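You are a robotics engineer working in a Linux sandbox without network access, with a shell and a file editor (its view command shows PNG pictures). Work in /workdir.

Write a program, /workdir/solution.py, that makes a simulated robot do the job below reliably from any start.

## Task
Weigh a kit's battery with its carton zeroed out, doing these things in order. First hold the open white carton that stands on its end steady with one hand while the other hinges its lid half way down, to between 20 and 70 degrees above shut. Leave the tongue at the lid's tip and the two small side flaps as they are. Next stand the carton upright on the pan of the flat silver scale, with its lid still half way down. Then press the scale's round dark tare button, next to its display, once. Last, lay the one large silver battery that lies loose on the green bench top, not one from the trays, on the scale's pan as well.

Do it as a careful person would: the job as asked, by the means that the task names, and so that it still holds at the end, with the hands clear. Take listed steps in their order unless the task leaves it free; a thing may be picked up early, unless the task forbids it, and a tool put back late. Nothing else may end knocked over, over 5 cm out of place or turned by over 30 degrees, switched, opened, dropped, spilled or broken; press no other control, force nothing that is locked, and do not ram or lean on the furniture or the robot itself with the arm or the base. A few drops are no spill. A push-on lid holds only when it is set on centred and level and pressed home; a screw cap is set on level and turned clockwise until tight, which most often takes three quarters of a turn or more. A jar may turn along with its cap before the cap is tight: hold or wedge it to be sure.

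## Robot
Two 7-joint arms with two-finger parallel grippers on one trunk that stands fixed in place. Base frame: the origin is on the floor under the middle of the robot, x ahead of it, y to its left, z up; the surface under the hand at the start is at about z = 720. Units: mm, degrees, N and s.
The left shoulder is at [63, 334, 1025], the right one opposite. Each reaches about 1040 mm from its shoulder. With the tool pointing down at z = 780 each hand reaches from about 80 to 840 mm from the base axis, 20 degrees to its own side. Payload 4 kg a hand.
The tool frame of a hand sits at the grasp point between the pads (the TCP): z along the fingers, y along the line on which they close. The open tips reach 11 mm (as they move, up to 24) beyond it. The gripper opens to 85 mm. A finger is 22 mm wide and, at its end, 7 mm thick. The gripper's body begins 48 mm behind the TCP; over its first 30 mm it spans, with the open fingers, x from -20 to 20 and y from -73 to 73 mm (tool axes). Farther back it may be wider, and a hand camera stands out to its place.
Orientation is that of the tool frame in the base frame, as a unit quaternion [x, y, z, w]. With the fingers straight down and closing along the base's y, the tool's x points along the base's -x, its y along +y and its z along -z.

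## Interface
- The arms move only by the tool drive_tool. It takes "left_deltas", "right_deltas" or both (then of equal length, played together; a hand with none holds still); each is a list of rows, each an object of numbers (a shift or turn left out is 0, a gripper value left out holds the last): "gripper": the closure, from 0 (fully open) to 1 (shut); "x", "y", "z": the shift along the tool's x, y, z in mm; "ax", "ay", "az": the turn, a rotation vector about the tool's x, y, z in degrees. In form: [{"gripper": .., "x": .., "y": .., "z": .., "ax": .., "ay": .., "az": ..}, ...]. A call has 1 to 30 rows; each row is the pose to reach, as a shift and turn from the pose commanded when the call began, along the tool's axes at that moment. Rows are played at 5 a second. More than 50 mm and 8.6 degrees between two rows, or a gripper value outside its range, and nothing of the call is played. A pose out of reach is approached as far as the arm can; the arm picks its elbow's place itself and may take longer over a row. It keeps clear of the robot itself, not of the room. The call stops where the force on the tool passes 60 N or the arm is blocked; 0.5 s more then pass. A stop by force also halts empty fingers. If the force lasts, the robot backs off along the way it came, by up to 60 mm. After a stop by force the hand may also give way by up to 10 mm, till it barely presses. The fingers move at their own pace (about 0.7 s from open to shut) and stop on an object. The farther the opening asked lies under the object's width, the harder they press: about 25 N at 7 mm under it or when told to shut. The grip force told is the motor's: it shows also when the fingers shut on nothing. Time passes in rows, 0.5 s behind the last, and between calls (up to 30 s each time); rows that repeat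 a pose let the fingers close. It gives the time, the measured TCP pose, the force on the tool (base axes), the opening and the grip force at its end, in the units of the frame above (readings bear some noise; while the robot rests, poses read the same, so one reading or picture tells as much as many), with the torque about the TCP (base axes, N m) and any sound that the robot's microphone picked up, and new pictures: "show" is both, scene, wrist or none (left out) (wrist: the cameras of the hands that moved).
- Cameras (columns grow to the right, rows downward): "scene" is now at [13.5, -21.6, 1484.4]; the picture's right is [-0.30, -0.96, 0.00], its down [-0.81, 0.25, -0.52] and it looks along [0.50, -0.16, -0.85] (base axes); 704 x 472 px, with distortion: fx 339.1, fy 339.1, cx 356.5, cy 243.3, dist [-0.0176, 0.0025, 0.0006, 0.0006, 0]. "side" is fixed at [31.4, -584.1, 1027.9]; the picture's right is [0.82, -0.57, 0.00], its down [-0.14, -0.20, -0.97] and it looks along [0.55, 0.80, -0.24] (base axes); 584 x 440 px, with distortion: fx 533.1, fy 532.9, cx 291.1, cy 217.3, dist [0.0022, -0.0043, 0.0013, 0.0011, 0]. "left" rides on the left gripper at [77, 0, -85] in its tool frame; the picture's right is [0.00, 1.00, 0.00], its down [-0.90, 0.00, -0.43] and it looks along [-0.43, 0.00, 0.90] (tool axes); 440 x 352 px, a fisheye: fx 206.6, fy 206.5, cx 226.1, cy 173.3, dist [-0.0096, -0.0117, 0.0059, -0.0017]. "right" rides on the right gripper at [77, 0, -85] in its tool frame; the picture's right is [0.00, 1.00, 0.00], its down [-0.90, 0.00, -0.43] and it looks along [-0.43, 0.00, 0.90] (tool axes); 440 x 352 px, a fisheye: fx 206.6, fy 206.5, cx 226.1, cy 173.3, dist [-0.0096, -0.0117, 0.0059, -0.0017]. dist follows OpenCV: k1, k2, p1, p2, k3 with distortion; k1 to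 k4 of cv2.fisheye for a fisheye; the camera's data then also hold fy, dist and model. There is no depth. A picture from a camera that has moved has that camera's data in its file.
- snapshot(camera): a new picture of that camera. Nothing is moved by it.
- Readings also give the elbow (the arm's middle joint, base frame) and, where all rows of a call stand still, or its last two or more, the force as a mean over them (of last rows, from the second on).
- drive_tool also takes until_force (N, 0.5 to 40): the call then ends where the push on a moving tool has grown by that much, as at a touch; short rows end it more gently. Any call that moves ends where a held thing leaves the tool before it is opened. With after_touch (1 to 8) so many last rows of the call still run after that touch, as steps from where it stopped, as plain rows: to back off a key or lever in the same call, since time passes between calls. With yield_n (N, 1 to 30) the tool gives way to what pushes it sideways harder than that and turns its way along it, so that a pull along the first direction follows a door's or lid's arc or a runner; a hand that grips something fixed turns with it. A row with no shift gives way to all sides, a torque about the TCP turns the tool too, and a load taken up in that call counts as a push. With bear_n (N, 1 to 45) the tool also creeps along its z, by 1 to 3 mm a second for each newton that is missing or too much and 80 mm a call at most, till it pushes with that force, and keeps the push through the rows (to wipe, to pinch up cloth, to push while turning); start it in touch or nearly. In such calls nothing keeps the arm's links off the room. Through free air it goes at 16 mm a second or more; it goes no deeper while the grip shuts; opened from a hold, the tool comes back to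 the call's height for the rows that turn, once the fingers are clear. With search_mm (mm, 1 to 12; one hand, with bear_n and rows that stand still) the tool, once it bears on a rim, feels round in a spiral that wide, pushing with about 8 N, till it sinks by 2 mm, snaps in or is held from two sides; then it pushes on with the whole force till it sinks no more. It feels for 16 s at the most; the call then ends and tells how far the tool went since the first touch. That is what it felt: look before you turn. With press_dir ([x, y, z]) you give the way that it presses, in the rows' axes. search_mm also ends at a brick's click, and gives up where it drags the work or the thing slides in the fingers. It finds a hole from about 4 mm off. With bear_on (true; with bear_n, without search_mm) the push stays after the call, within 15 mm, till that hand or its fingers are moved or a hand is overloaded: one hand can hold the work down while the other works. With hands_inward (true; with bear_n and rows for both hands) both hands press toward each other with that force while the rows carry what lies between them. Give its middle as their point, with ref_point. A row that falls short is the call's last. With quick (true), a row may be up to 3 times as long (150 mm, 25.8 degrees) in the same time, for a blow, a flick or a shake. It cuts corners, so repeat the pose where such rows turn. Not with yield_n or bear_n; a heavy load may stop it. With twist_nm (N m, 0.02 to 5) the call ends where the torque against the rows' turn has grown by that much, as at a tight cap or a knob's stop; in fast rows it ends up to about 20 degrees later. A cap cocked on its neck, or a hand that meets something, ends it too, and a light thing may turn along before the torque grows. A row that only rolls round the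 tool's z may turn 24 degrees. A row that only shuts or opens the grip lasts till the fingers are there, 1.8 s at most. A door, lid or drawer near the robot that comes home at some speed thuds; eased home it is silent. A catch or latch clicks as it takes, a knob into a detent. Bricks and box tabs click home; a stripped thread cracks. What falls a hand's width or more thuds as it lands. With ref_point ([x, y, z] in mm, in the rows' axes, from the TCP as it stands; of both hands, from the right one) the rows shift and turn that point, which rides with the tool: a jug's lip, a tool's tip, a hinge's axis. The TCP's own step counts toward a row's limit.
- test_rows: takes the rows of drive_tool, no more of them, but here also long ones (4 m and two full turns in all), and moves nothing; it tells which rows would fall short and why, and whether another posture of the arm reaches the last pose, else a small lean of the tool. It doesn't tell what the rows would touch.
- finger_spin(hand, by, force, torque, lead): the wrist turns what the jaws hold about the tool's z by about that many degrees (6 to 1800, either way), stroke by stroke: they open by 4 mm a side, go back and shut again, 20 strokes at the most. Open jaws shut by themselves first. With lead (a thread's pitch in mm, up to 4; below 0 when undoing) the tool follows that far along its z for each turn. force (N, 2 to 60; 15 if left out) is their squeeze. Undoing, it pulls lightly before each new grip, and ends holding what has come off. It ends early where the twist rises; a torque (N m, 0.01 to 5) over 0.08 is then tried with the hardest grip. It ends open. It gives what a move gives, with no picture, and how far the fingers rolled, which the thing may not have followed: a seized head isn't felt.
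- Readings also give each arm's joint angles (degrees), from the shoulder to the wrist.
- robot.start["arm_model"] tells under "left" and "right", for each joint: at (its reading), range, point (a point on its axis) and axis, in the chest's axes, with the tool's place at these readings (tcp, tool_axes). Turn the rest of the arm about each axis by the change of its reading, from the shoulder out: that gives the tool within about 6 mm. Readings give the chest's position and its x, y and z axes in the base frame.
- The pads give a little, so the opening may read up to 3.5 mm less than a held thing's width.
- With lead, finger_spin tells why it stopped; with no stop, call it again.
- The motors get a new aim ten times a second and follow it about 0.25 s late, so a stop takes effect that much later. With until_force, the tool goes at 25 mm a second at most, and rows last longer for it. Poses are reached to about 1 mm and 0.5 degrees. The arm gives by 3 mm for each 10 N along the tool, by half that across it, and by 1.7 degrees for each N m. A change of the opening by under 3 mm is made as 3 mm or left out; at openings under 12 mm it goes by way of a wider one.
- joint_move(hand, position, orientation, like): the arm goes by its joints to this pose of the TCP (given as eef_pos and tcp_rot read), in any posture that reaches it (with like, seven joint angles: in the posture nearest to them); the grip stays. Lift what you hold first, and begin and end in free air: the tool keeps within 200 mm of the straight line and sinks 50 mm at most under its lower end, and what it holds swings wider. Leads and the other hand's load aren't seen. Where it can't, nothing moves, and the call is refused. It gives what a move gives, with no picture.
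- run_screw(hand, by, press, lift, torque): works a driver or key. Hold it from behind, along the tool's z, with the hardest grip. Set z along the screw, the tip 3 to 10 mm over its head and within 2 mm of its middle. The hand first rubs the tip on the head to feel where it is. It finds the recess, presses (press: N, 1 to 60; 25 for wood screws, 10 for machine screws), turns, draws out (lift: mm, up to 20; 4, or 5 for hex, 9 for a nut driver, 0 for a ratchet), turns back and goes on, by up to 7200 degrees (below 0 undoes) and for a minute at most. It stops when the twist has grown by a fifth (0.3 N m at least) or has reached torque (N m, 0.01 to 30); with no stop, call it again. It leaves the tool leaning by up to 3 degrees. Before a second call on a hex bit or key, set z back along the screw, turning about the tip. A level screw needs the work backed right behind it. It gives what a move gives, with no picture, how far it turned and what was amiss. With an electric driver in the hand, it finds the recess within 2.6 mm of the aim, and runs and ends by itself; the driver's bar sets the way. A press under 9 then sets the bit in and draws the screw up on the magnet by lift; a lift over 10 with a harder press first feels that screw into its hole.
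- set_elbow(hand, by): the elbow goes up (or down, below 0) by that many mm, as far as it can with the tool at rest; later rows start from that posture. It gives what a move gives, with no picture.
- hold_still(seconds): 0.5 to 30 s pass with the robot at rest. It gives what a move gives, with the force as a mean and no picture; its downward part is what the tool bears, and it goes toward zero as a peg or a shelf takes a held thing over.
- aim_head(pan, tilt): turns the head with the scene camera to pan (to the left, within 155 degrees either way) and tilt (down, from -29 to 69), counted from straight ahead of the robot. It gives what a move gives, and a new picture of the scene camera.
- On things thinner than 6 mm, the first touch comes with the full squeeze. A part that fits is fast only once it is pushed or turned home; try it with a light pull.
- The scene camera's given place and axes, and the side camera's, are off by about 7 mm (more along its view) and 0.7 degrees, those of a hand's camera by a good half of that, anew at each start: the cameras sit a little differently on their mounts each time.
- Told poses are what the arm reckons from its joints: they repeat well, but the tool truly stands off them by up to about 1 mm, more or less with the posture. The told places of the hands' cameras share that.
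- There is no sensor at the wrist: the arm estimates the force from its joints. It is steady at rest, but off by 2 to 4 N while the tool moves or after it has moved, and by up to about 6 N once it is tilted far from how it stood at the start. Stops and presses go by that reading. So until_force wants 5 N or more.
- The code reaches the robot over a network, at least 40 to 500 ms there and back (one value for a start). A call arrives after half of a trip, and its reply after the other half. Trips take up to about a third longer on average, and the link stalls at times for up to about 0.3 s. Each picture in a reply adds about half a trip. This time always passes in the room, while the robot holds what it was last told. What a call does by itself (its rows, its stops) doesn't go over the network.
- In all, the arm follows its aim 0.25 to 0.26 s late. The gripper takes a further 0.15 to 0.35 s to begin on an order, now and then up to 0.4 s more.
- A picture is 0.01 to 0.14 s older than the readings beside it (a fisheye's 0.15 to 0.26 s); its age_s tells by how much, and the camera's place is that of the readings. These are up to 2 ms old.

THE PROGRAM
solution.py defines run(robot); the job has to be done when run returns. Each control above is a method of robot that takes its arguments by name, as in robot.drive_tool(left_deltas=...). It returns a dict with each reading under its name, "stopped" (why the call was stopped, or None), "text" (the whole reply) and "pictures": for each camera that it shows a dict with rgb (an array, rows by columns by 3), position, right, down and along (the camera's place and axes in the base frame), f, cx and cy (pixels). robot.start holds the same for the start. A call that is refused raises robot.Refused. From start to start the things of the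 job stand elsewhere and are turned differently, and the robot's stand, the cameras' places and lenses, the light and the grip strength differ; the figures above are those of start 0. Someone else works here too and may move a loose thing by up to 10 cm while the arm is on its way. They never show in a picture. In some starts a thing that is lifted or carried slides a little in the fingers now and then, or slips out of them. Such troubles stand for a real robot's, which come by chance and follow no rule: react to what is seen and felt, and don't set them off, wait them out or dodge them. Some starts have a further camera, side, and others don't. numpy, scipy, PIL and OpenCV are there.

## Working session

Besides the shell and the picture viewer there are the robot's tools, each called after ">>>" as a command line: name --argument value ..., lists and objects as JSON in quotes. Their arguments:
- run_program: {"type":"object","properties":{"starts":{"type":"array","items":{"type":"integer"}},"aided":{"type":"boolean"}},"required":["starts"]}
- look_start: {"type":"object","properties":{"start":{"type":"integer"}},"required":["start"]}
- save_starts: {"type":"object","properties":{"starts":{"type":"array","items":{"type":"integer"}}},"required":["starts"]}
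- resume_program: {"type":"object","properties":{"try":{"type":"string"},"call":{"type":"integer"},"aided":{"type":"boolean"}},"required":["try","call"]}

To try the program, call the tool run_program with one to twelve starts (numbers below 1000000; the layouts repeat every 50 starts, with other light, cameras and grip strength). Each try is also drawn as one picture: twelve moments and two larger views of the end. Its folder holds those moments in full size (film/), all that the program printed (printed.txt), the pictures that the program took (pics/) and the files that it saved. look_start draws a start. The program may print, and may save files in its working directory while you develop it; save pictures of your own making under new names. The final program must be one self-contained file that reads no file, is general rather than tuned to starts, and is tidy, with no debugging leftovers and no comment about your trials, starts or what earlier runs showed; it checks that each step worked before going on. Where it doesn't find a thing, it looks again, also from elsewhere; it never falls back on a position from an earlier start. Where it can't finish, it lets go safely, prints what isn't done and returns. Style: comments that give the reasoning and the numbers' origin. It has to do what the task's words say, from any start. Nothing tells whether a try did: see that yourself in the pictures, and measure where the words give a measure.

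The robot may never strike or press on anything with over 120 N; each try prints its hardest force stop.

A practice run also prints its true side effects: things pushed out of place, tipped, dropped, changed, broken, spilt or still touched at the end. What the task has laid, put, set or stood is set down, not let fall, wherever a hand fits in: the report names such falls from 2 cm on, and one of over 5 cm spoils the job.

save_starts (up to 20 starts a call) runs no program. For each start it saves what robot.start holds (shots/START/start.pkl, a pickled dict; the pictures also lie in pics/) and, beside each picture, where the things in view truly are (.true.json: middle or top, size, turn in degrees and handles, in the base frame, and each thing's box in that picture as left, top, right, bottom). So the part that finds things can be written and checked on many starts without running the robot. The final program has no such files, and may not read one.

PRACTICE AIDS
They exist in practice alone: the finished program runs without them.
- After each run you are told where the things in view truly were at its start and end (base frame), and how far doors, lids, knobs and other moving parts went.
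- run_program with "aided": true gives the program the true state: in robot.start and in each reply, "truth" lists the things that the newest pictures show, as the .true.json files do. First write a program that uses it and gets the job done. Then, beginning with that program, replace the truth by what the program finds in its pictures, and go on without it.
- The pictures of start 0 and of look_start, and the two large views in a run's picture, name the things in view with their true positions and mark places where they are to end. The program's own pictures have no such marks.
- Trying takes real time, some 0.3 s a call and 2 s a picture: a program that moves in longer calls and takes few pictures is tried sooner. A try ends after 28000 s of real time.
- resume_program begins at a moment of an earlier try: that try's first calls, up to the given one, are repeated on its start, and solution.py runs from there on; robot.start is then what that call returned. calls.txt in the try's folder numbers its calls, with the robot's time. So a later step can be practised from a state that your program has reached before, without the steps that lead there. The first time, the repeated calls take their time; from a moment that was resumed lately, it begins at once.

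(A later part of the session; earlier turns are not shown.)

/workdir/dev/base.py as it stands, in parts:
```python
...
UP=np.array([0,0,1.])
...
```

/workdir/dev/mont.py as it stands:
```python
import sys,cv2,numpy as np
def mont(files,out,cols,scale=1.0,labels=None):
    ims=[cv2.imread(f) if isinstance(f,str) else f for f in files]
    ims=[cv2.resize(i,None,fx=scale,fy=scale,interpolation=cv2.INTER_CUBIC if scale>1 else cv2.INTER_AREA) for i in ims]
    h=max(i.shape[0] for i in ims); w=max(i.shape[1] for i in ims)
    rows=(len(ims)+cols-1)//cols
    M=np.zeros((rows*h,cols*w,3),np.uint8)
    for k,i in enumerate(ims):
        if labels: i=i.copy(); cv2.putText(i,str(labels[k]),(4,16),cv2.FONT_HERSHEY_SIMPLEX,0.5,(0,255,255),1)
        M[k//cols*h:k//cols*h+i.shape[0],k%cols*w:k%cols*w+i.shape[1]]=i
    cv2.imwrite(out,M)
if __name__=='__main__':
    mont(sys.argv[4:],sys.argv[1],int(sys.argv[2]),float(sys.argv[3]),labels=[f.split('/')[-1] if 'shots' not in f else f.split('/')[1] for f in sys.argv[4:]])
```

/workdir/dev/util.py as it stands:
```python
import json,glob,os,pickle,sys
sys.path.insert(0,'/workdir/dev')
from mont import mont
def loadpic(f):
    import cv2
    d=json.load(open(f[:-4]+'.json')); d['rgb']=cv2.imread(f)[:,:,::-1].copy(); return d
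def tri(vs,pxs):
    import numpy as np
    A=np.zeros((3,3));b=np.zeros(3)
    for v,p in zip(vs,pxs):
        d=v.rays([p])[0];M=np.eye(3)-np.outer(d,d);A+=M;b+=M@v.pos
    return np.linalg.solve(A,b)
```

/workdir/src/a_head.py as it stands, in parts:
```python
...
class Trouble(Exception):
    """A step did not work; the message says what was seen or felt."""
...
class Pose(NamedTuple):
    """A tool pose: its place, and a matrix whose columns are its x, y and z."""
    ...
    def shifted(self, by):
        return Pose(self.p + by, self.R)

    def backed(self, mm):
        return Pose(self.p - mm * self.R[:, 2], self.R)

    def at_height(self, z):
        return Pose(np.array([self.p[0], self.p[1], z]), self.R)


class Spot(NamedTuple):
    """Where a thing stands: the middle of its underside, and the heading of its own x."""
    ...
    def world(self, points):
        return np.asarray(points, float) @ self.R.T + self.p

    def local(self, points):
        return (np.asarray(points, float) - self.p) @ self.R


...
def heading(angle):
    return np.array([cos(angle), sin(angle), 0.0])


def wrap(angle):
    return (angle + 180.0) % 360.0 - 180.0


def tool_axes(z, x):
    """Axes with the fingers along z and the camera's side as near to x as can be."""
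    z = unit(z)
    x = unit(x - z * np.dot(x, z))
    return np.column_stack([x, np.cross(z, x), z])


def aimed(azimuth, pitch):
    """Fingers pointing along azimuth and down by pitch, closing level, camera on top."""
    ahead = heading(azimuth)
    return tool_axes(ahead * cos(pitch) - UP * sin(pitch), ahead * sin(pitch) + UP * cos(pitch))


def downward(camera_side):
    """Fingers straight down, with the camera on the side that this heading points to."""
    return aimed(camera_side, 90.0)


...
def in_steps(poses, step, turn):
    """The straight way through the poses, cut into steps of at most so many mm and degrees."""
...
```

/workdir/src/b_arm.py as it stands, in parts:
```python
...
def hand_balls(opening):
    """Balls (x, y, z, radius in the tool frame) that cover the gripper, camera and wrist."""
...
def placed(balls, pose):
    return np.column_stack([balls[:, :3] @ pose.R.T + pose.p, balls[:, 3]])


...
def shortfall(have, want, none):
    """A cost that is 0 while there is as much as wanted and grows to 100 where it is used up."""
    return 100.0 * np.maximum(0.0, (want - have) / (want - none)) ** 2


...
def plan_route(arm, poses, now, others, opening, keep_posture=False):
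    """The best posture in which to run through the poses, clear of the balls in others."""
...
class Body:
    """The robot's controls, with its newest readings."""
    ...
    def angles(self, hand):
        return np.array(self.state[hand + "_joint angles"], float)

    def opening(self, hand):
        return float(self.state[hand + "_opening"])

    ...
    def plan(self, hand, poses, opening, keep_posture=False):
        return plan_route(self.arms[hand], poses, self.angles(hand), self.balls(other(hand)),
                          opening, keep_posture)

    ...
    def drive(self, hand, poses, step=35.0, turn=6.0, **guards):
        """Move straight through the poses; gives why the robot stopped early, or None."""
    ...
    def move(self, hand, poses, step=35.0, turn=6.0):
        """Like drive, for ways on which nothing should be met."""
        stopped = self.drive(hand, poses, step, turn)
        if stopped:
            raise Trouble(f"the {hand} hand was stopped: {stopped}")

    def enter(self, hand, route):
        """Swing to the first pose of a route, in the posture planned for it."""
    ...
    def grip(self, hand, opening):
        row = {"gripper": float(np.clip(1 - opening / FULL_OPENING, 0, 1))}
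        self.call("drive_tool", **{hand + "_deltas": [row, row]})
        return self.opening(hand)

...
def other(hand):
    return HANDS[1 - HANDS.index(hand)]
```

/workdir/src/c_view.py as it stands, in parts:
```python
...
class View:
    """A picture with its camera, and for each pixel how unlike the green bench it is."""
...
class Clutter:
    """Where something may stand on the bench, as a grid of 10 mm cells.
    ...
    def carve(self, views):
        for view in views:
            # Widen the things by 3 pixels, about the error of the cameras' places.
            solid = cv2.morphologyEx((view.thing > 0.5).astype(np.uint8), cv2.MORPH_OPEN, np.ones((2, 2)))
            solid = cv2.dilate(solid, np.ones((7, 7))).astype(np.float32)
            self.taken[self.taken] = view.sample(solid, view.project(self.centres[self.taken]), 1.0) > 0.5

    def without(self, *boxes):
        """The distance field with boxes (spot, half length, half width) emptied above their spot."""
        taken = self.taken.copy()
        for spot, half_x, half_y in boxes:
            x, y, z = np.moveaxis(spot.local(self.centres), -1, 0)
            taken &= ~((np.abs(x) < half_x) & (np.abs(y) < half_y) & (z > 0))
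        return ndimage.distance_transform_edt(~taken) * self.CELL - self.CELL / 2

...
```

View /workdir/dev/m.png

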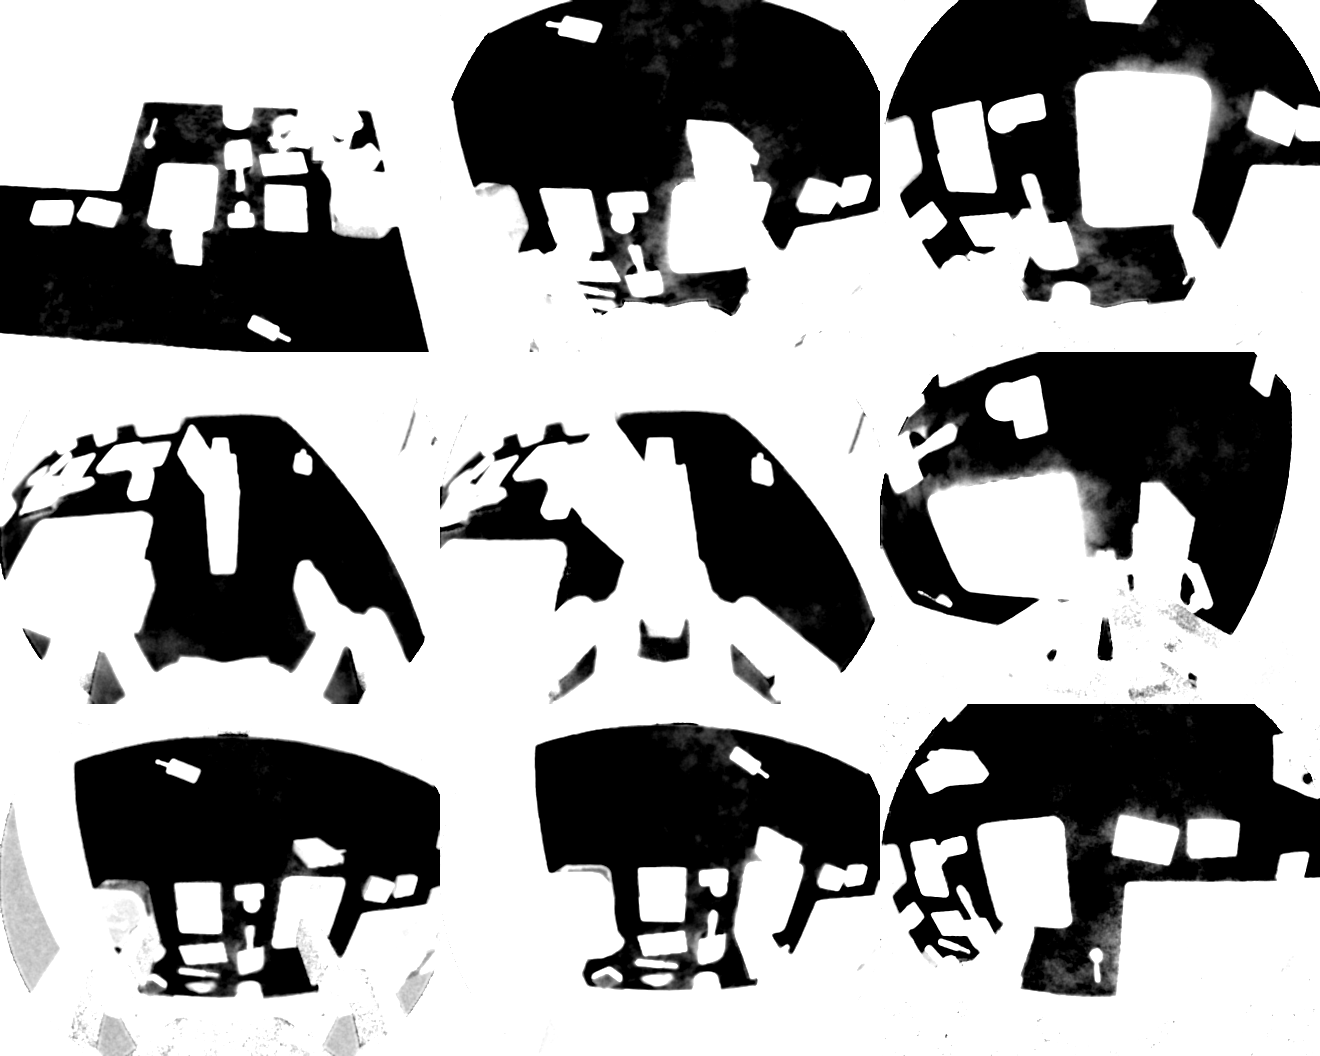

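```bash
cd /workdir; cat > src/e_plan.py <<'E'
# --------------------------------------------------------------------------- planning

# Each hand waits, and looks at the bench, from its own side: high enough to clear all
# things, out of the head camera's view of the work, and leaning in so that its camera
# takes in the middle of the bench.
REST = {"left": Pose(np.array([400.0, 330.0, 1000.0]), tool_axes([0, -0.4, -1], -heading(0))),
        "right": Pose(np.array([400.0, -230.0, 1000.0]), tool_axes([0, 0.4, -1], -heading(0)))}
# Swings by the joints may sink by 50 mm and the hand hangs 75 mm lower when it rolls:
# from this height on they pass over the carton's lid.
SWING_Z = BENCH_Z + 255.0

CARTON_OPENING = 62.0    # 20 mm of room on each side of the carton
CARTON_SQUEEZE = CARTON_D - 5.0      # some 12 N: firm, but well short of the full grip
CELL_OPENING = 52.0
CELL_SQUEEZE = CELL_W - 6.0
HOLD_HEIGHT = 50.0       # half way up: the fingers stay under the lid and over the scale
HOLD_DEPTH = 13.0        # TCP this far short of the middle: the pads lie wholly on the card
LID_GOAL = 43.0          # the middle of 20 to 70, less a little, as the crease creeps back up


def carton_balls(carton):
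    """Balls that cover the standing carton with its lid half way down."""
    centres = [(x, 0, z) for x in (-20, 0, 20) for z in (14, 38, 62, 86, 108)]
    return np.column_stack([carton.world(centres), np.full(len(centres), 18.0)])


def clutter_cost(field, balls, poses):
    steps = in_steps(poses, 20.0, 10.0)
    room = Clutter.room(field, np.array([placed(balls, pose) for pose in steps])).min()
    return min(60.0, 0.4 * float(shortfall(room, 25.0, -5.0)))


def hold_poses(carton, azimuth, pitch):
    """Above, before and at the carton's narrow side, for fingers pointing along azimuth.

    From there the hand's camera looks along the lid's hinge, and the top stays free.
    """
    hold = Pose(carton.p - heading(azimuth) * HOLD_DEPTH + UP * HOLD_HEIGHT, aimed(azimuth, pitch))
    above = Pose(carton.p - heading(azimuth) * 65.0, aimed(azimuth, 60.0)).at_height(SWING_Z)
    return [above, hold.backed(80.0), hold]


# The back of a shut finger in the tool frame (y, z): its tip's edge, and the knee at
# which it has grown to full thickness.
FINGER_BACK = np.array([[7.0, TIP], [12.5, TIP - 6.5]])


def push_pose(carton, far, lid, lean, slant):
    """The shut fingers against the back of the lid when it stands at that angle.

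    far points along the hinge, away from the holding hand. The fingers lean back as the
    open lid does, so that they pass under the tongue, and right themselves as it goes
    down; slant tips them away from the holding hand.
    """
    back = carton.R[:, 1]
    hinge = carton.world([0, CARTON_D / 2, CARTON_H])

    def ray(angle):
        return -back * cos(angle) + UP * sin(angle)

    finger = np.clip(lid + 8.0, 90.0, lean)
    R = tool_axes(-ray(finger) * cos(slant) - far * sin(slant), far)
    side = -np.sign(R[:, 1] @ back)
    corners = np.array([R @ (x, side * y, z) for x in (-11, 11) for y, z in FINGER_BACK])
    # The foremost corner lies in the lid's plane, and the corners centre 14 mm up the
    # 20 mm of the lid, 8 mm off its middle: clear of the rim, the tongue and the flaps.
    depth = (corners @ ray(lid + 90)).min()
    middle = corners.mean(axis=0)
    return Pose(hinge - ray(lid + 90) * depth + ray(lid) * (14.0 - middle @ ray(lid))
                + far * (8.0 - middle @ far), R)


def push_poses(carton, far, lid_now, lid_goal, lean, slant):
    """The way in from above, the arc of the push, and the way out again."""
    def behind(lid):
        return push_pose(carton, far, lid, lean, slant).shifted(
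            12.0 * (carton.R[:, 1] * sin(lid) + UP * cos(lid)))

    start = behind(lid_now)
    way_in = [start.backed(60.0).at_height(SWING_Z), start.backed(60.0), start]
    count = max(2, math.ceil((lid_now - lid_goal) / 8))
    arc = [push_pose(carton, far, lid, lean, slant) for lid in np.linspace(lid_now, lid_goal, count)]
    clear = behind(lid_goal).shifted(carton.R[:, 1] * 15.0)
    return way_in, arc, [behind(lid_goal), clear, clear.shifted(far * 40.0).at_height(SWING_Z)]


def plan_push(body, hand, carton, far, others, lid_now=LID_OPEN):
    """The best (route, lean, slant) for the hand that pushes the lid."""
    best = (NO_ROUTE, 126.0, 0.0)
    for lean, slant, dislike in ((126.0, 0.0, 0), (126.0, 12.0, 3), (108.0, 0.0, 25), (108.0, 12.0, 28)):
        if best[0].cost < dislike:
            break
        way_in, arc, way_out = push_poses(carton, far, lid_now, LID_GOAL, lean, slant)
        route = plan_route(body.arms[hand], way_in + arc[::3] + way_out, body.angles(hand), others, 0.0)
        if route.cost + dislike < best[0].cost:
            best = (route._replace(cost=route.cost + dislike), lean, slant)
    return best


def plan_holds(body, carton, field):
    """Ways to hold the carton that leave the other hand a way to the lid, best first."""
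    plans = []
    for hand in HANDS:
        for azimuth in (carton.yaw, carton.yaw + 180):
            for pitch in (27.0, 36.0):
                poses = hold_poses(carton, azimuth, pitch)
                route = body.plan(hand, poses, CARTON_OPENING)
                if route.cost > 150:
                    continue
                holder = body.arms[hand].balls(route.trail[-1], poses[-1], CARTON_D)
                push = plan_push(body, other(hand), carton, heading(azimuth), holder)[0]
                cost = route.cost + push.cost + clutter_cost(field, hand_balls(CARTON_OPENING), poses)
                plans.append((cost, hand, azimuth, pitch, route))
    return sorted((plan for plan in plans if plan[0] < 250), key=lambda plan: plan[0])


def carrying(pose, thing, goal):
    """The tool's pose that brings a held thing to the goal."""
    return Pose(goal.world(thing.local(pose.p)), goal.R @ thing.R.T @ pose.R)


def in_tool(balls, pose):
    return np.column_stack([(balls[:, :3] - pose.p) @ pose.R, balls[:, 3]])


CARRY_Z = PAN_Z + 9.0    # over the button's top, and low enough that a slip does no harm


def plan_stand(body, hand, carton, scale, field):
    """Where on the pan the held carton goes: (goal, way there, way back of the open hand)."""
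    here = body.pose(hand)
    load = np.vstack([hand_balls(CARTON_D), in_tool(carton_balls(carton), here)])
    # Straight there, or by way of a point before the scale, to keep off its neighbours.
    vias = [None] + [scale.world([-SCALE_L / 2 - 55, y, 0]) for y in (0, 60)]
    best = (math.inf,)
    for turn in sorted(range(-135, 136, 15), key=abs):
        if best[0] < 0.06 * abs(turn):
            break
        # Toward the corner farthest from the button, 15 mm inside the pan's edge: that
        # leaves room for the hand at the button and for the battery.
        across = carton.yaw + turn - scale.yaw
        half = np.abs([[cos(across), sin(across)], [sin(across), cos(across)]]) @ (CARTON_W / 2, CARTON_D / 2)
        x, y, _ = scale.world([*(PAN_MIDDLE + PAN_HALF - half - 15.0), 0])
        goal = Spot(x, y, PAN_Z, carton.yaw + turn)
        down = carrying(here, carton, goal)
        away = [down.backed(70.0), down.backed(70.0).at_height(SWING_Z)]
        for via in vias:
            stops = [carton] + ([] if via is None else [Spot(*via, carton.yaw + turn / 2)]) + [goal]
            way = [carrying(here, carton, stop._replace(z=CARRY_Z)) for stop in stops]
            cost = 0.06 * abs(turn) + (via is not None) + clutter_cost(field, load, way)
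            if cost < best[0]:
                cost += body.plan(hand, way + [down] + away, CARTON_D, keep_posture=True).cost
            if cost < best[0]:
                best = (cost, goal, way, away)
    if best[0] > 200:
        raise Trouble("the holding hand has no way to the pan")
    return best[1:]


def cell_grasp(cell, flip):
    """Fingers down across the battery's body, their tips 1.5 mm over what it lies on."""
    return Pose(cell.p + UP * (TIP + 1.0), downward(cell.yaw + flip))


def cell_balls(cell):
    centres = [(x, 0, 15) for x in (-18, 0, 18, CELL_L / 2 + CELL_LEAD - 12)]
    return np.column_stack([cell.world(centres), np.full(len(centres), 16.0)])


def cell_goals(scale, carton, flip):
    """For each heading, the place on the pan with most room: [(cost, spot)]."""
    outline = [(-CELL_L / 2, -CELL_W / 2, 0), (-CELL_L / 2, CELL_W / 2, 0), (CELL_L / 2, -CELL_W / 2, 0),
               (CELL_L / 2, CELL_W / 2, 0), (CELL_L / 2 + CELL_LEAD, 0, 0)]
    offsets = np.array([(x, y, 0) for x in range(-56, 57, 7) for y in range(-56, 57, 7)], float)
    shifts = np.column_stack([offsets @ scale.R.T, np.zeros(len(offsets))])
    x, y, _ = scale.world([*PAN_MIDDLE, 0])
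    goals = []
    for yaw in scale.yaw + np.arange(0, 360, 15):
        middle = Spot(x, y, PAN_Z, yaw)
        corners = scale.local(middle.world(outline))[:, :2] - PAN_MIDDLE + offsets[:, None, :2]
        inside = (PAN_HALF - np.abs(corners)).min(axis=(1, 2))
        balls = np.vstack([placed(hand_balls(CELL_OPENING), cell_grasp(middle, flip)), cell_balls(middle)])
        room = gap(balls + shifts[:, None], carton_balls(carton))
        cost = shortfall(inside, 20.0, 0.0) + shortfall(room, 28.0, 3.0)
        best = np.argmin(cost)
        goals.append((cost[best], Spot(*(middle.p + shifts[best, :3]), yaw)))
    return sorted(goals, key=lambda goal: goal[0])


def detour(field, start, end):
    """The point by way of which a low load gets from start to end with most room."""
    vias = np.array([(x, y, start[2]) for x in range(200, 720, 20) for y in range(-300, 400, 20)], float)
    # One ball stands for the battery with its lead, whichever way it is turned.
    way = np.concatenate([rod(np.broadcast_to(start, vias.shape), vias, 60.0, 12),
                          rod(vias, np.broadcast_to(end, vias.shape), 60.0, 12)], axis=1)
    lengths = np.column_stack([np.linalg.norm(vias - start, axis=1), np.linalg.norm(vias - end, axis=1)])
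    tight = np.maximum(0, 20.0 - Clutter.room(field, way)) ** 2
    cost = lengths.sum(axis=1) + (tight * np.repeat(lengths, 12, axis=1) / 12).sum(axis=1) / 100
    return vias[np.argmin(cost)]


def cell_way(cell, goal, flip, via):
    """The tool's poses from the lift at the battery's place to just over the goal."""
    first, second = np.linalg.norm(via - cell.p), np.linalg.norm(via - goal.p)
    # Most of the turn is made on the first leg, away from the carton.
    turn = wrap(goal.yaw - cell.yaw) * min(1.0, 1.5 * first / (first + second))
    stops = [cell, Spot(*via, cell.yaw + turn), goal]
    return [cell_grasp(stop._replace(z=CARRY_Z), flip) for stop in stops]


def plan_cell(body, cell, scale, carton, field):
    """The best (hand, flip, goal, via, route) to bring the battery to the pan."""
    best = (math.inf,)
    for flip in (0.0, 180.0):
        grasp = cell_grasp(cell, flip)
        for place_cost, goal in cell_goals(scale, carton, flip)[:8]:
            via = detour(field, cell.p + UP * 35, goal.p + UP * 35)
            way = cell_way(cell, goal, flip, via)
            passing = np.array([np.vstack([placed(hand_balls(CELL_W), pose), placed(in_tool(cell_balls(cell), grasp), pose)])
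                                for pose in in_steps(way, 20.0, 10.0)])
            cost = (place_cost + 0.04 * abs(wrap(goal.yaw - cell.yaw))
                    + shortfall(gap(passing, carton_balls(carton)).min(), 20.0, 0.0)
                    + clutter_cost(field, hand_balls(CELL_OPENING), [grasp, way[0]])
                    + clutter_cost(field, hand_balls(CELL_W), way))
            for hand in HANDS:
                if cost < best[0]:
                    poses = [grasp.at_height(SWING_Z), grasp, *way, way[-1].at_height(SWING_Z)]
                    route = body.plan(hand, poses, CELL_OPENING)
                    if cost + route.cost < best[0]:
                        best = (cost + route.cost, hand, flip, goal, via, route)
    if best[0] > 250:
        raise Trouble("no hand has a way to bring the battery to the pan")
    return best[1:]


E
cat > dev/f_job_aided.py <<'E'
import pickle
class Job:
    def __init__(s, robot):
        s.body=Body(robot); s.truth={}; s.shots=[]
        call=s.body.call
        def rec(control,**kw):
            r=call(control,**kw)
            for t in r.get('truth') or []: s.truth[t['name']]=t
            if r.get('stopped') or 'sound' in r.get('text',''): print('   ',control,'stopped:',r.get('stopped'),[l for l in r['text'].split('\n') if 'sound' in l])
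            return r
        s.body.call=rec
    def look(s,cam,tag):
        r=s.body.call('snapshot',camera=cam); p=r['pictures'][cam]
        q=dict(p); q['rgb']=cv2.imencode('.png',np.asarray(p['rgb']))[1]
        s.shots.append(dict(tag=tag,cam=cam,pic=q,truth=dict(s.truth),state={k:v for k,v in r.items() if k not in('pictures','truth','text')}))
        return View(p)
    def carton(s):
        t=s.truth['bar-marked carton']; return Spot(*t['centre'][:2],t['foot_top_z'][0],t['yaw'])
    def scale(s):
        t=s.truth['packing scale pan']; yaw=t['yaw']+90; return Spot(*(np.array(t['top'])-heading(yaw)*18)[:2],PAN_Z,yaw)
    def cell(s):
        t=s.truth['large battery']; return Spot(*(np.array(t['centre'])-heading(t['yaw'])*16)[:2],t['foot_top_z'][0],t['yaw'])
    def st(s,tag):
        t=s.truth; c=t['bar-marked carton']; b=t.get('large battery',{})
        print(tag,s.body.state['time_s'],'carton',c['centre'],c['yaw'],c['tilt'],'lid',t['bar-marked carton lid']['now'],'tongue',t['bar-marked carton tongue']['now'],'bat',b.get('centre'),b.get('yaw'),b.get('tilt'),'open',s.body.opening('left'),s.body.opening('right'),s.body.state['left_grasp_force'],s.body.state['right_grasp_force'])
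    def rest(s,hand):
        b=s.body
        route=b.plan(hand,[b.pose(hand),REST[hand]],85,keep_posture=True)
        if route.cost<40: b.move(hand,[REST[hand]],45,8)
        else: b.enter(hand,b.plan(hand,[REST[hand]],85))
    def survey(s,tag):
        return [s.look(c,tag) for c in ('scene','left','right')]
    def go(s):
        b=s.body
        for h in HANDS: s.rest(h)
        b.call('aim_head',pan=0,tilt=60)
        views=s.survey('survey'); clutter=Clutter(views); s.st('survey')
        scale=s.scale()
        for attempt in range(3):
            carton=s.carton()
            field=clutter.without((carton,50,45),(scale,115,90))
            plans=plan_holds(b,carton,field); print([(round(p[0]),p[1],round(p[2]),p[3],round(p[4].cost)) for p in plans])
            _,hand,az,pitch,route=plans[0]
            b.grip(hand,CARTON_OPENING)
            b.enter(hand,route); print('entered',b.angles(hand),route.trail[0].round())
            clutter.carve([s.look(hand,'above')]); s.st('above')
            if np.linalg.norm(s.carton().p-carton.p)<10:
                b.move(hand,[route.poses[1]]); s.look(hand,'ready'); s.st('ready')
                if np.linalg.norm(s.carton().p-carton.p)<10: break
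                b.move(hand,[route.poses[0]])
            print('MOVED carton'); s.rest(hand); clutter=Clutter(s.survey('survey'))
        b.move(hand,[route.poses[2]],12); s.look(hand,'around'); s.st('around'); print(b.angles(hand),route.trail[-1].round())
        b.grip(hand,CARTON_SQUEEZE); s.look(hand,'held'); s.st('held')
        p=other(hand); b.grip(p,0)
        route,lean,slant=plan_push(b,p,carton,heading(az),b.balls(hand)); print('push',round(route.cost),lean,slant)
        goal=LID_GOAL+(int(carton.x)%5-2)*6
        way_in,arc,way_out=push_poses(carton,heading(az),LID_OPEN,goal,lean,slant)
        b.enter(p,route); b.move(p,way_in[1:],25); s.st('behind')
        print('push stop',b.drive(p,arc,3,3)); s.st('pushed to %d'%goal)
        b.move(p,way_out,25); s.look(hand,'lid'); s.look(p,'lid2'); s.st('lid')
        s.rest(p); b.grip(p,85)
        field=clutter.without((carton,50,45),(scale,115,90))
        goal,way,away=plan_stand(b,hand,carton,scale,field); print('stand',goal,len(way))
        down=carrying(b.pose(hand),carton,goal)
        b.move(hand,way[:1],10); s.look(hand,'lifted'); s.st('lifted')
        b.move(hand,way[1:],20,5); s.look(hand,'carried'); s.st('carried')
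        print('down stop',b.drive(hand,[down.shifted(-UP*1)],3,until_force=6),b.state[hand+'_ft_force']); s.st('down')
        b.grip(hand,CARTON_OPENING); s.st('released')
        b.move(hand,away[:1],15); s.look(hand,'stood'); b.move(hand,away[1:]); s.st('away')
        s.rest(hand); b.grip(hand,85)
        views=s.survey('survey2'); clutter=Clutter(views)
        carton=s.carton(); scale=s.scale()
        top=scale.world([*BUTTON_AT,BUTTON_RISE]); best=None
        for h in HANDS:
            for side in (180,150,210):
                press=Pose(top+UP*TIP,downward(scale.yaw+side))
                r=b.plan(h,[press.at_height(SWING_Z),press],0)
                if best is None or r.cost<best[0].cost: best=(r,h,press)
        r,h,press=best; print('tare',h,round(r.cost))
        b.grip(h,0); b.enter(h,r); s.look(h,'button_high')
        b.move(h,[press.shifted(UP*45)]); s.look(h,'button')
        b.move(h,[press.shifted(UP*8)],15)
        rows=b.rows(h,[press.shifted(-UP*z) for z in np.arange(-6,7,2)])+[{'z':-6},{'z':-14}]
        rep=b.call('drive_tool',**{h+'_deltas':rows},until_force=7,after_touch=2); print(rep['text'].split('right_elbow')[-1][:400],b.pose(h).p-press.p)
        b.move(h,[press.shifted(UP*45)]); s.look(h,'tared')
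        b.move(h,[press.at_height(SWING_Z)]); s.rest(h); b.grip(h,85)
        for attempt in range(4):
            s.look('scene','survey3')
            cell=s.cell(); field=clutter.without((cell,75,35),(scale,115,90))
            h,flip,goal,via,route=plan_cell(b,cell,scale,carton,field); print('cell',h,flip,goal,via,round(route.cost))
            b.grip(h,CELL_OPENING); b.enter(h,route); s.look(h,'cell_high'); s.st('cell_high')
            grasp=cell_grasp(cell,flip)
            if np.linalg.norm(s.cell().p-cell.p)<10:
                b.move(h,[grasp.shifted(UP*60)]); s.look(h,'cell_low'); s.st('cell_low')
            if np.linalg.norm(s.cell().p-cell.p)>=10:
                print('MOVED cell'); b.move(h,[grasp.at_height(SWING_Z)]); s.rest(h); continue
            print('cell down stop',b.drive(h,[grasp],10,until_force=8)); s.look(h,'cell_around')
            b.grip(h,CELL_SQUEEZE); s.st('gripped')
            way=cell_way(cell,goal,flip,via)
            stop=b.drive(h,way[:1],10); s.look(h,'cell_lifted'); s.st('lifted')
            if not stop: stop=b.drive(h,way[1:],20,5); s.look(h,'cell_carried'); s.st('carried')
            if stop:
                print('SLIP cell'); b.grip(h,CELL_OPENING); b.move(h,[b.pose(h).at_height(SWING_Z)]); s.rest(h); continue
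            print('down stop',b.drive(h,[cell_grasp(goal,flip)],3,until_force=6)); s.st('down')
            b.grip(h,CELL_W+14); b.move(h,[cell_grasp(goal,flip).shifted(UP*60)],15); s.look(h,'cell_laid')
            b.move(h,[b.pose(h).at_height(SWING_Z)]); s.rest(h); break
        s.survey('end'); s.st('end')
def run(robot):
    j=Job(robot)
    try: j.go()
    except Trouble as e: print('TROUBLE',e)
    finally: pickle.dump(j.shots,open('shots.pkl','wb'))
E
cat > dev/plan_test.py <<'E'
import time
for f in ('a_head','b_arm','c_view','e_plan'): exec(open(f'src/{f}.py').read())
exec(open('dev/util.py').read())
d=pickle.load(open('shots/0/start.pkl','rb'))
class R: start=d
b=Body(R)
def setpose(h,pose,q):
    b.state=dict(b.state); b.state[h+'_eef_pos']=pose.p; b.state[h+'_tcp_rot']=Rotation.from_matrix(pose.R).as_quat(); b.state[h+'_joint angles']=q
Q={}
for h in HANDS:
    r=b.plan(h,[b.pose(h),REST[h]],85,True); print(h,r.cost,r.trail[-1].round()); Q[h]=r.trail[-1]; setpose(h,REST[h],Q[h])
field=np.full(Clutter.SHAPE,200.)
for (x,y),(sx,sy) in (((360,-11),(600,130)),((370,100),(600,130)),((440,165),(600,180)),((514,25),(700,130)),((498,203),(700,230)),((290,60),(600,130))):
    out=[];t=time.time()
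    for yaw in range(-180,180,15):
        for h in HANDS: setpose(h,REST[h],Q[h])
        c=Spot(x,y,720,yaw); pl=plan_holds(b,c,field)
        if not pl: out.append(f'{yaw}:--'); continue
        cost,h,az,pitch,route=pl[0]
        setpose(h,route.poses[-1],route.trail[-1])
        try: g=plan_stand(b,h,c,Spot(sx,sy,738,0),field); g=round(g[0].yaw-yaw)
        except Trouble: g='X'
        out.append(f'{yaw}:{h[0]}{round(wrap(az))}/{round(route.cost)}+{round(cost-route.cost)}>{g}')
    print(x,y,' '.join(out),round((time.time()-t)/24,2))
E
python3 dev/plan_test.py
```

```text
left 10.841127109167257 [  33.   21.   67.  107.  -37.   81. -133.]
right 97.38763534061778 [-57.  20. -72. 110.  -3.  58. 169.]
360 -11 -180:-- -165:l15/62+11>15 -150:l-150/16+4>60 -135:l-135/8+17>45 -120:l-120/7+21>45 -105:l-105/18+16>30 -90:r90/75+30>-15 -75:r105/14+8>0 -60:r120/3+11>-30 -45:r135/3+21>-45 -30:r-30/11+16>45 -15:r165/38+74>-75 0:r-180/140+90>-90 15:l-165/46+38>75 30:l-150/8+17>60 45:l-135/8+19>45 60:l-120/13+21>60 75:l-105/18+36>30 90:r90/75+41>-15 105:r105/14+21>0 120:r120/8+24>-30 135:r135/3+20>-45 150:r150/3+22>-60 165:r165/38+39>-75 1.43
370 100 -180:r0/56+58>15 -165:l-165/47+37>75 -150:l-150/11+10>60 -135:l-135/8+10>45 -120:l-120/8+14>45 -105:l-105/16+21>15 -90:r90/51+30>15 -75:r105/5+28>-15 -60:r120/9+21>-30 -45:r135/9+22>-45 -30:r150/17+24>-60 -15:r-15/70+8>15 0:r0/56+19>15 15:l-165/47+87>75 30:l-150/11+35>60 45:l-135/8+35>45 60:l-120/8+17>45 75:l-105/16+11>15 90:l-90/55+13>0 105:r105/9+74>-15 120:r120/9+27>-30 135:r135/9+28>-45 150:r150/17+31>-60 165:r-15/70+47>15 1.33
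440 165 -180:r0/45+32>15 -165:r15/26+32>0 -150:l-150/60+8>60 -135:l-135/13+14>45 -120:l-120/8+18>30 -105:l-105/7+43>15 -90:r90/6+36>-15 -75:r105/4+36>-15 -60:r120/4+18>-30 -45:r135/5+22>-45 -30:-- -15:-- 0:r0/45+9>15 15:r15/7+14>15 30:r30/34+42>0 45:l-135/13+35>45 60:l-120/8+16>30 75:l-105/7+15>15 90:l-90/14+11>30 105:l-75/50+10>0 120:r120/10+47>-30 135:r135/10+15>-45 150:-- 165:-- 1.11
514 25 -180:l0/50+12>15 -165:l15/14+6>0 -150:l30/14+8>-15 -135:l-135/30+16>60 -120:l-120/8+38>45 -105:l-105/7+46>30 -90:r90/4+68>-15 -75:r105/3+37>-30 -60:r120/3+31>-45 -45:r135/23+12>-60 -30:r-30/13+6>45 -15:r-15/12+6>30 0:r0/17+7>15 15:r15/80+7>0 30:l30/14+92>-15 45:l-135/30+15>60 60:l-120/8+15>45 75:l-105/13+9>30 90:l-90/13+10>30 105:r105/9+8>-30 120:r120/3+13>-45 135:r135/23+13>-60 150:r-30/13+57>45 165:r-15/12+115>30 1.16
498 203 -180:r0/107+29>30 -165:r15/12+32>15 -150:r30/14+42>0 -135:l-135/57+16>60 -120:l-120/9+44>45 -105:r75/5+73>-15 -90:r90/5+51>-30 -75:r105/4+37>-45 -60:r120/4+33>-60 -45:-- -30:-- -15:-- 0:r0/107+6>30 15:r15/6+12>15 30:r30/9+13>0 45:r45/22+37>0 60:l-120/9+27>45 75:l-105/8+15>45 90:l-90/7+14>30 105:l-75/12+14>0 120:r120/10+37>-45 135:-- 150:-- 165:-- 0.89
290 60 -180:l-180/35+91>90 -165:l-165/24+39>75 -150:l-150/14+9>60 -135:l-135/14+8>60 -120:l-120/20+14>60 -105:l-105/62+14>0 -90:-- -75:r105/53+17>0 -60:r120/9+15>-30 -45:r135/9+41>-45 -30:r150/9+70>-60 -15:r-15/84+26>30 0:l-180/83+124>90 15:l-165/10+44>75 30:l-150/8+36>60 45:l-135/8+37>45 60:l-120/20+42>60 75:l-105/62+35>0 90:-- 105:r105/53+72>0 120:r120/9+49>-30 135:r135/9+31>-45 150:r150/9+24>-60 165:r165/6+54>-75 1.42
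```

```bash
cd /workdir; cat > dev/plan_test2.py <<'E'
exec(open('dev/plan_test.py').read().split("for (x,y)")[0])
np.set_printoptions(linewidth=200)
azs=list(range(-180,180,15))
print('        ',' '.join('%4d'%a for a in azs))
for (x,y) in ((290,60),(360,-11),(370,100),(440,165),(440,60),(514,25),(498,203),(480,290)):
    for h in HANDS:
        row=[]
        for az in azs:
            c=Spot(x,y,720,az)
            row.append(min(b.plan(h,hold_poses(c,az,p),62).cost for p in (22,32,42)))
        print('%3d %3d %s'%(x,y,h[0]),' '.join('%4d'%v if v<150 else '   .' for v in row))
E
python3 dev/plan_test2.py
```

```text
left 10.841127109167257 [  33.   21.   67.  107.  -37.   81. -133.]
right 97.38763534061778 [-57.  20. -72. 110.  -3.  58. 169.]
         -180 -165 -150 -135 -120 -105  -90  -75  -60  -45  -30  -15    0   15   30   45   60   75   90  105  120  135  150  165
290  60 l   16    8    8    8   18   64    .    .    .    .    .    .    .    .   93   13   37   60    .    .    .  135   72   42
290  60 r   31  115    .    .    .    .    .    .    .    .   89   59    .    .    .    .    .    .  141   51    5    3    3    4
360 -11 l   91   22    8    7    7   16   75    .    .    .    .    .    .   42   12   54   94    .    .    .    .    .    .    .
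360 -11 r   74    .    .    .    .    .    .   87   39   42    7   68    .    .    .    .    .    .   74   12    2    2    2   15
370 100 l   61   22    8    8    7   13   57    .    .    .    .    .    .  141   29    8   13   92    .    .    .    .    .  107
370 100 r    .    .    .    .    .    .    .    .    .    .    .   70   30  105  105    .    .  108   41    4    3    3    4   46
440 165 l    .   84   30    9    7    7   10   51  146    .    .    .    .  124   39    8   10  146    .   61   93    .    .    .
440 165 r    .    .    .    .    .    .    .    .    .    .    .  147   45    6   22   47   48   22    4    3    3    5    .    .
440  60 l    .   96   22    8    7    7   17   76    .    .    .    .   96   27    8    8  147    .    .    .    .    .    .    .
440  60 r    .    .    .    .    .    .    .    .    .   32   29    7   10   50  111  146  118   57   12    3    3    3   24    .
514  25 l    .    .    .   20    7    7    7   19   71  128  141   95   40    9    9  140    .    .    .    .    .    .    .    .
514  25 r    .    .    .    .    .    .    .    .    .   38    7    6   13   53   95   97   57   14    3    3    3   18    .    .
498 203 l    .    .  106   29    8    7    7   11   63    .    .    .    .  134   48    9    7   55   16   36  127    .    .    .
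498 203 r    .    .    .    .    .    .    .    .    .    .    .    .   96    6    6   11    9    4    4    4    4    .    .    .
480 290 l    .    .  107   43   12    7    7    7   35  118    .    .    .    .  141   48    7    2    1    3   27   87    .    .
480 290 r    .    .    .    .    .    .    .    .    .    .    .    .    .    .    .  138   31    5    4    4   25    .    .    .
```

```bash
cd /workdir; python3 - <<'E'
s=open('src/e_plan.py').read()
a=s.index('def hold_poses'); b=s.index('def carrying')
new='''class Hold(NamedTuple):
    """A way to hold the carton: the fingers' heading from its own x, and their pitch.

    From a narrow side (0 or 180) the fingers close on the broad faces; from the front
    (90) on the narrow ones. Either way the top stays free and in the hand camera's view.
    """
    hand: str
    side: float
    pitch: float

    @property
    def width(self):
        return CARTON_W if self.side == 90 else CARTON_D

    @property
    def opening(self):
        return min(FULL_OPENING, self.width + 40.0)

    def poses(self, carton):
        """Above, before and at the carton."""
        azimuth = carton.yaw + self.side
        # The pads reach about 19 mm to each side of the TCP and are to lie on the card.
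        short = 2.0 if self.side == 90 else 13.0
        hold = Pose(carton.p - heading(azimuth) * short + UP * HOLD_HEIGHT, aimed(azimuth, self.pitch))
        above = Pose(hold.p - heading(azimuth) * 52.0, aimed(azimuth, 60.0)).at_height(SWING_Z)
        return [above, hold.backed(75.0), hold]


# The shut fingertips in the tool frame: the corners of their end, and those of the knee
# at which they have grown to full thickness.
FINGERTIPS = np.array([(x, side * y, z) for x in (-11, 11) for side in (-1, 1)
                       for y, z in ((7.0, TIP), (12.5, TIP - 6.5))])


def push_pose(carton, far, lid, lean, slant):
    """The shut fingers against the back of the lid when it stands at that angle.

    far points away from the holding hand. The fingers lean back as the open lid does,
    so that they pass under the tongue, and right themselves as it goes down; slant tips
    them away from the holding hand.
    """
    along, back = carton.R[:, 0], carton.R[:, 1]
    hinge = carton.world([0, CARTON_D / 2, CARTON_H])

    def ray(angle):
        return -back * cos(angle) + UP * sin(angle)

    finger = np.clip(lid + 8.0, 90.0, lean)
    R = tool_axes(-ray(finger) * cos(slant) - far * sin(slant), far)
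    corners = FINGERTIPS @ R.T
    depth = corners @ ray(lid + 90)
    touch = np.average(corners, axis=0, weights=np.exp(-(depth - depth.min()) / 6))
    # The foremost corner lies in the lid's plane, 14 mm up its 20 and at most 8 mm off
    # its middle: clear of the rim, the tongue and the flaps.
    return Pose(hinge - ray(lid + 90) * depth.min() + ray(lid) * (14.0 - touch @ ray(lid))
                + along * (8.0 * far - touch).dot(along), R)


def push_poses(carton, far, lid_now, lid_goal, lean, slant):
    """The way in from above, the arc of the push, and the way out again."""
    def behind(lid):
        return push_pose(carton, far, lid, lean, slant).shifted(
            12.0 * (carton.R[:, 1] * sin(lid) + UP * cos(lid)))

    start = behind(lid_now)
    way_in = [start.backed(60.0).at_height(SWING_Z), start.backed(60.0), start]
    count = max(2, math.ceil((lid_now - lid_goal) / 8))
    arc = [push_pose(carton, far, lid, lean, slant) for lid in np.linspace(lid_now, lid_goal, count)]
    clear = behind(lid_goal).shifted(carton.R[:, 1] * 15.0)
    return way_in, arc, [behind(lid_goal), clear, clear.shifted(far * 40.0).at_height(SWING_Z)]


def plan_push(body, hand, carton, far, others, lid_now=LID_OPEN):
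    """The best (route, lean, slant) for the hand that pushes the lid."""
    best = (NO_ROUTE, 126.0, 0.0)
    # Less lean is easier on the arm, but lets the fingers brush the tongue.
    for lean, slant, dislike in ((126.0, 0.0, 0), (126.0, 12.0, 3), (108.0, 0.0, 30), (108.0, 12.0, 33)):
        if best[0].cost < dislike:
            break
        way_in, arc, way_out = push_poses(carton, far, lid_now, LID_GOAL, lean, slant)
        route = plan_route(body.arms[hand], way_in + arc[::3] + way_out, body.angles(hand), others, 0.0)
        if route.cost + dislike < best[0].cost:
            best = (route._replace(cost=route.cost + dislike), lean, slant)
    return best


def plan_holds(body, carton, field):
    """Holds that leave the other hand a way to the lid: [(cost, hold, route)], best first."""
    plans = []
    for hold in (Hold(h, s, p) for h in HANDS for s in (0, 180, 90) for p in (24.0, 34.0)):
        poses = hold.poses(carton)
        route = body.plan(hold.hand, poses, hold.opening)
        if route.cost > 120:
            continue
        holder = body.arms[hold.hand].balls(route.trail[-1], poses[-1], hold.width)
        push = plan_push(body, other(hold.hand), carton, heading(carton.yaw + hold.side), holder)[0]
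        cost = route.cost + push.cost + clutter_cost(field, hand_balls(hold.opening), poses)
        # From the front the open fingers have half the room, so that hold comes second.
        plans.append((cost + 12 * (hold.side == 90), hold, route))
    return sorted((plan for plan in plans if plan[0] < 250), key=lambda plan: plan[0])


'''
s=s[:a]+new+s[b:]
s=s.replace('''CARTON_OPENING = 62.0    # 20 mm of room on each side of the carton
CARTON_SQUEEZE = CARTON_D - 5.0      # some 12 N: firm, but well short of the full grip
''','''SQUEEZE = 5.0            # asked for under a thing's width: half of the 25 N that 7 mm give
''').replace('CELL_SQUEEZE = CELL_W - 6.0\n','').replace('HOLD_DEPTH = 13.0        # TCP this far short of the middle: the pads lie wholly on the card\n','')
s=s.replace('def plan_stand(body, hand, carton, scale, field):','def plan_stand(body, hold, carton, scale, field):').replace('here = body.pose(hand)\n    load = np.vstack([hand_balls(CARTON_D)','here = body.pose(hold.hand)\n    load = np.vstack([hand_balls(hold.width)').replace('body.plan(hand, way + [down] + away, CARTON_D,','body.plan(hold.hand, way + [down] + away, hold.width,')
open('src/e_plan.py','w').write(s)
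s=open('dev/f_job_aided.py').read()
s=s.replace("print([(round(p[0]),p[1],round(p[2]),p[3],round(p[4].cost)) for p in plans])","print([(round(p[0]),tuple(p[1]),round(p[2].cost)) for p in plans[:4]])").replace("_,hand,az,pitch,route=plans[0]","_,hold,route=plans[0]; hand=hold.hand; az=carton.yaw+hold.side").replace('CARTON_OPENING','hold.opening').replace('CARTON_SQUEEZE','hold.width-SQUEEZE').replace('CELL_SQUEEZE','CELL_W-SQUEEZE').replace('plan_stand(b,hand,','plan_stand(b,hold,')
open('dev/f_job_aided.py','w').write(s)
s=open('dev/plan_test.py').read()
s=s.replace("cost,h,az,pitch,route=pl[0]","cost,hold,route=pl[0]; h=hold.hand; az=yaw+hold.side").replace("plan_stand(b,h,","plan_stand(b,hold,").replace("{h[0]}{round(wrap(az))}/{round(route.cost)}+{round(cost-route.cost)}>{g}","{h[0] if hold.side!=90 else h[0].upper()}{round(wrap(az))}/{round(cost)}{\"X\" if g==\"X\" else \"\"}").replace("{yaw}:{h[0]","{h[0]")
s=s.replace("field=np.full","""for h,sg in (('left',1),('right',-1)):
    for hd in (150,165,180,195,210):
        P=Pose(REST[h].p,tool_axes(REST[h].R[:,2],heading(hd))); r=Body(R).plan(h,[Body(R).pose(h),P],85,True); print(h,hd,round(r.cost),r.trail[-1].round())
field=np.full""")
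open('dev/plan_test.py','w').write(s)
E
python3 dev/plan_test.py
```

```text
left 10.841127109167257 [  33.   21.   67.  107.  -37.   81. -133.]
right 97.38763534061778 [-57.  20. -72. 110.  -3.  58. 169.]
left 150 11 [  24.   16.   53.  107.  -33.   77. -111.]
left 165 11 [  29.   18.   60.  107.  -35.   79. -122.]
left 180 11 [  33.   21.   67.  107.  -37.   81. -133.]
left 195 11 [  33.   21.   67.  107.  -37.   81. -147.]
left 210 56 [  33.   21.   67.  107.  -37.   81. -162.]
right 150 35 [-33.  11. -36. 110. -18.  61. 157.]
right 165 89 [-43.  13. -49. 110. -14.  60. 167.]
right 180 97 [-57.  20. -72. 110.  -3.  58. 169.]
right 195 216 [-57.  20. -72. 110.  -3.  58. 183.]
right 210 328 [-59.  22. -77. 110.   1.  58. 192.]
360 -11 L-90/157 l15/78 l-150/37 l-135/23 l-120/26 l-105/34 r90/110 r105/24 r120/11 r135/22 r-30/27 r165/106 R90/141 l-165/92 l-150/23 l-135/24 l-120/54 l-105/79 r90/132 r105/60 r120/43 r135/20 r150/24 r165/86 1.88
370 100 L-90/115 l-165/81 l-150/20 l-135/17 l-120/21 l-105/37 r90/91 r105/31 r120/37 r135/42 r150/50 r-15/79 r0/80 R105/147 l-150/51 l-135/47 l-120/23 l-105/42 l-90/91 L-165/98 r120/57 r135/55 r150/50 L-105/91 1.84
440 165 L-90/38 r15/74 l-150/75 l-135/27 l-120/25 l-105/54 r90/45 r105/44 r120/20 r135/25 R60/88 R75/52 R90/35 r15/21 r30/78 l-135/54 l-120/22 l-105/21 l-90/24 l-75/71 r120/77 r135/47 L-120/62 L-105/53 1.6
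514 25 L-90/33 l15/42 l30/43 l-135/48 l-120/45 l-105/57 r90/75 r105/44 r120/33 r135/37 r-30/40 r-15/39 R90/26 R105/37 R120/64 l-135/47 l-120/21 l-105/25 l-90/43 r105/37 r120/15 r135/37 L-120/67 L-105/42 1.42
498 203 L-90/33 L-75/40 r30/82 l-135/79 l-120/58 r75/82 r90/59 r105/45 r120/41 R45/90 R60/61 R75/29 R90/27 r15/17 r30/21 r45/64 l-120/35 l-105/21 l-90/20 l-75/24 r120/73 L-135/83 L-120/43 L-105/34 1.38
290 60 l-180/124 l-165/78 l-150/43 l-135/26 l-120/37 l-105/82 -90:-- r105/87 r120/46 r135/70 r150/99 r-15/112 l-180/219 l-165/57 l-150/48 l-135/49 l-120/69 l-105/125 L-180/129 L-165/99 r120/86 r135/60 r150/53 r165/59 1.94
```

```bash
cd /workdir; cat src/a_head.py src/b_arm.py src/c_view.py src/e_plan.py dev/f_job_aided.py > solution.py
```

```text
(no output)
```

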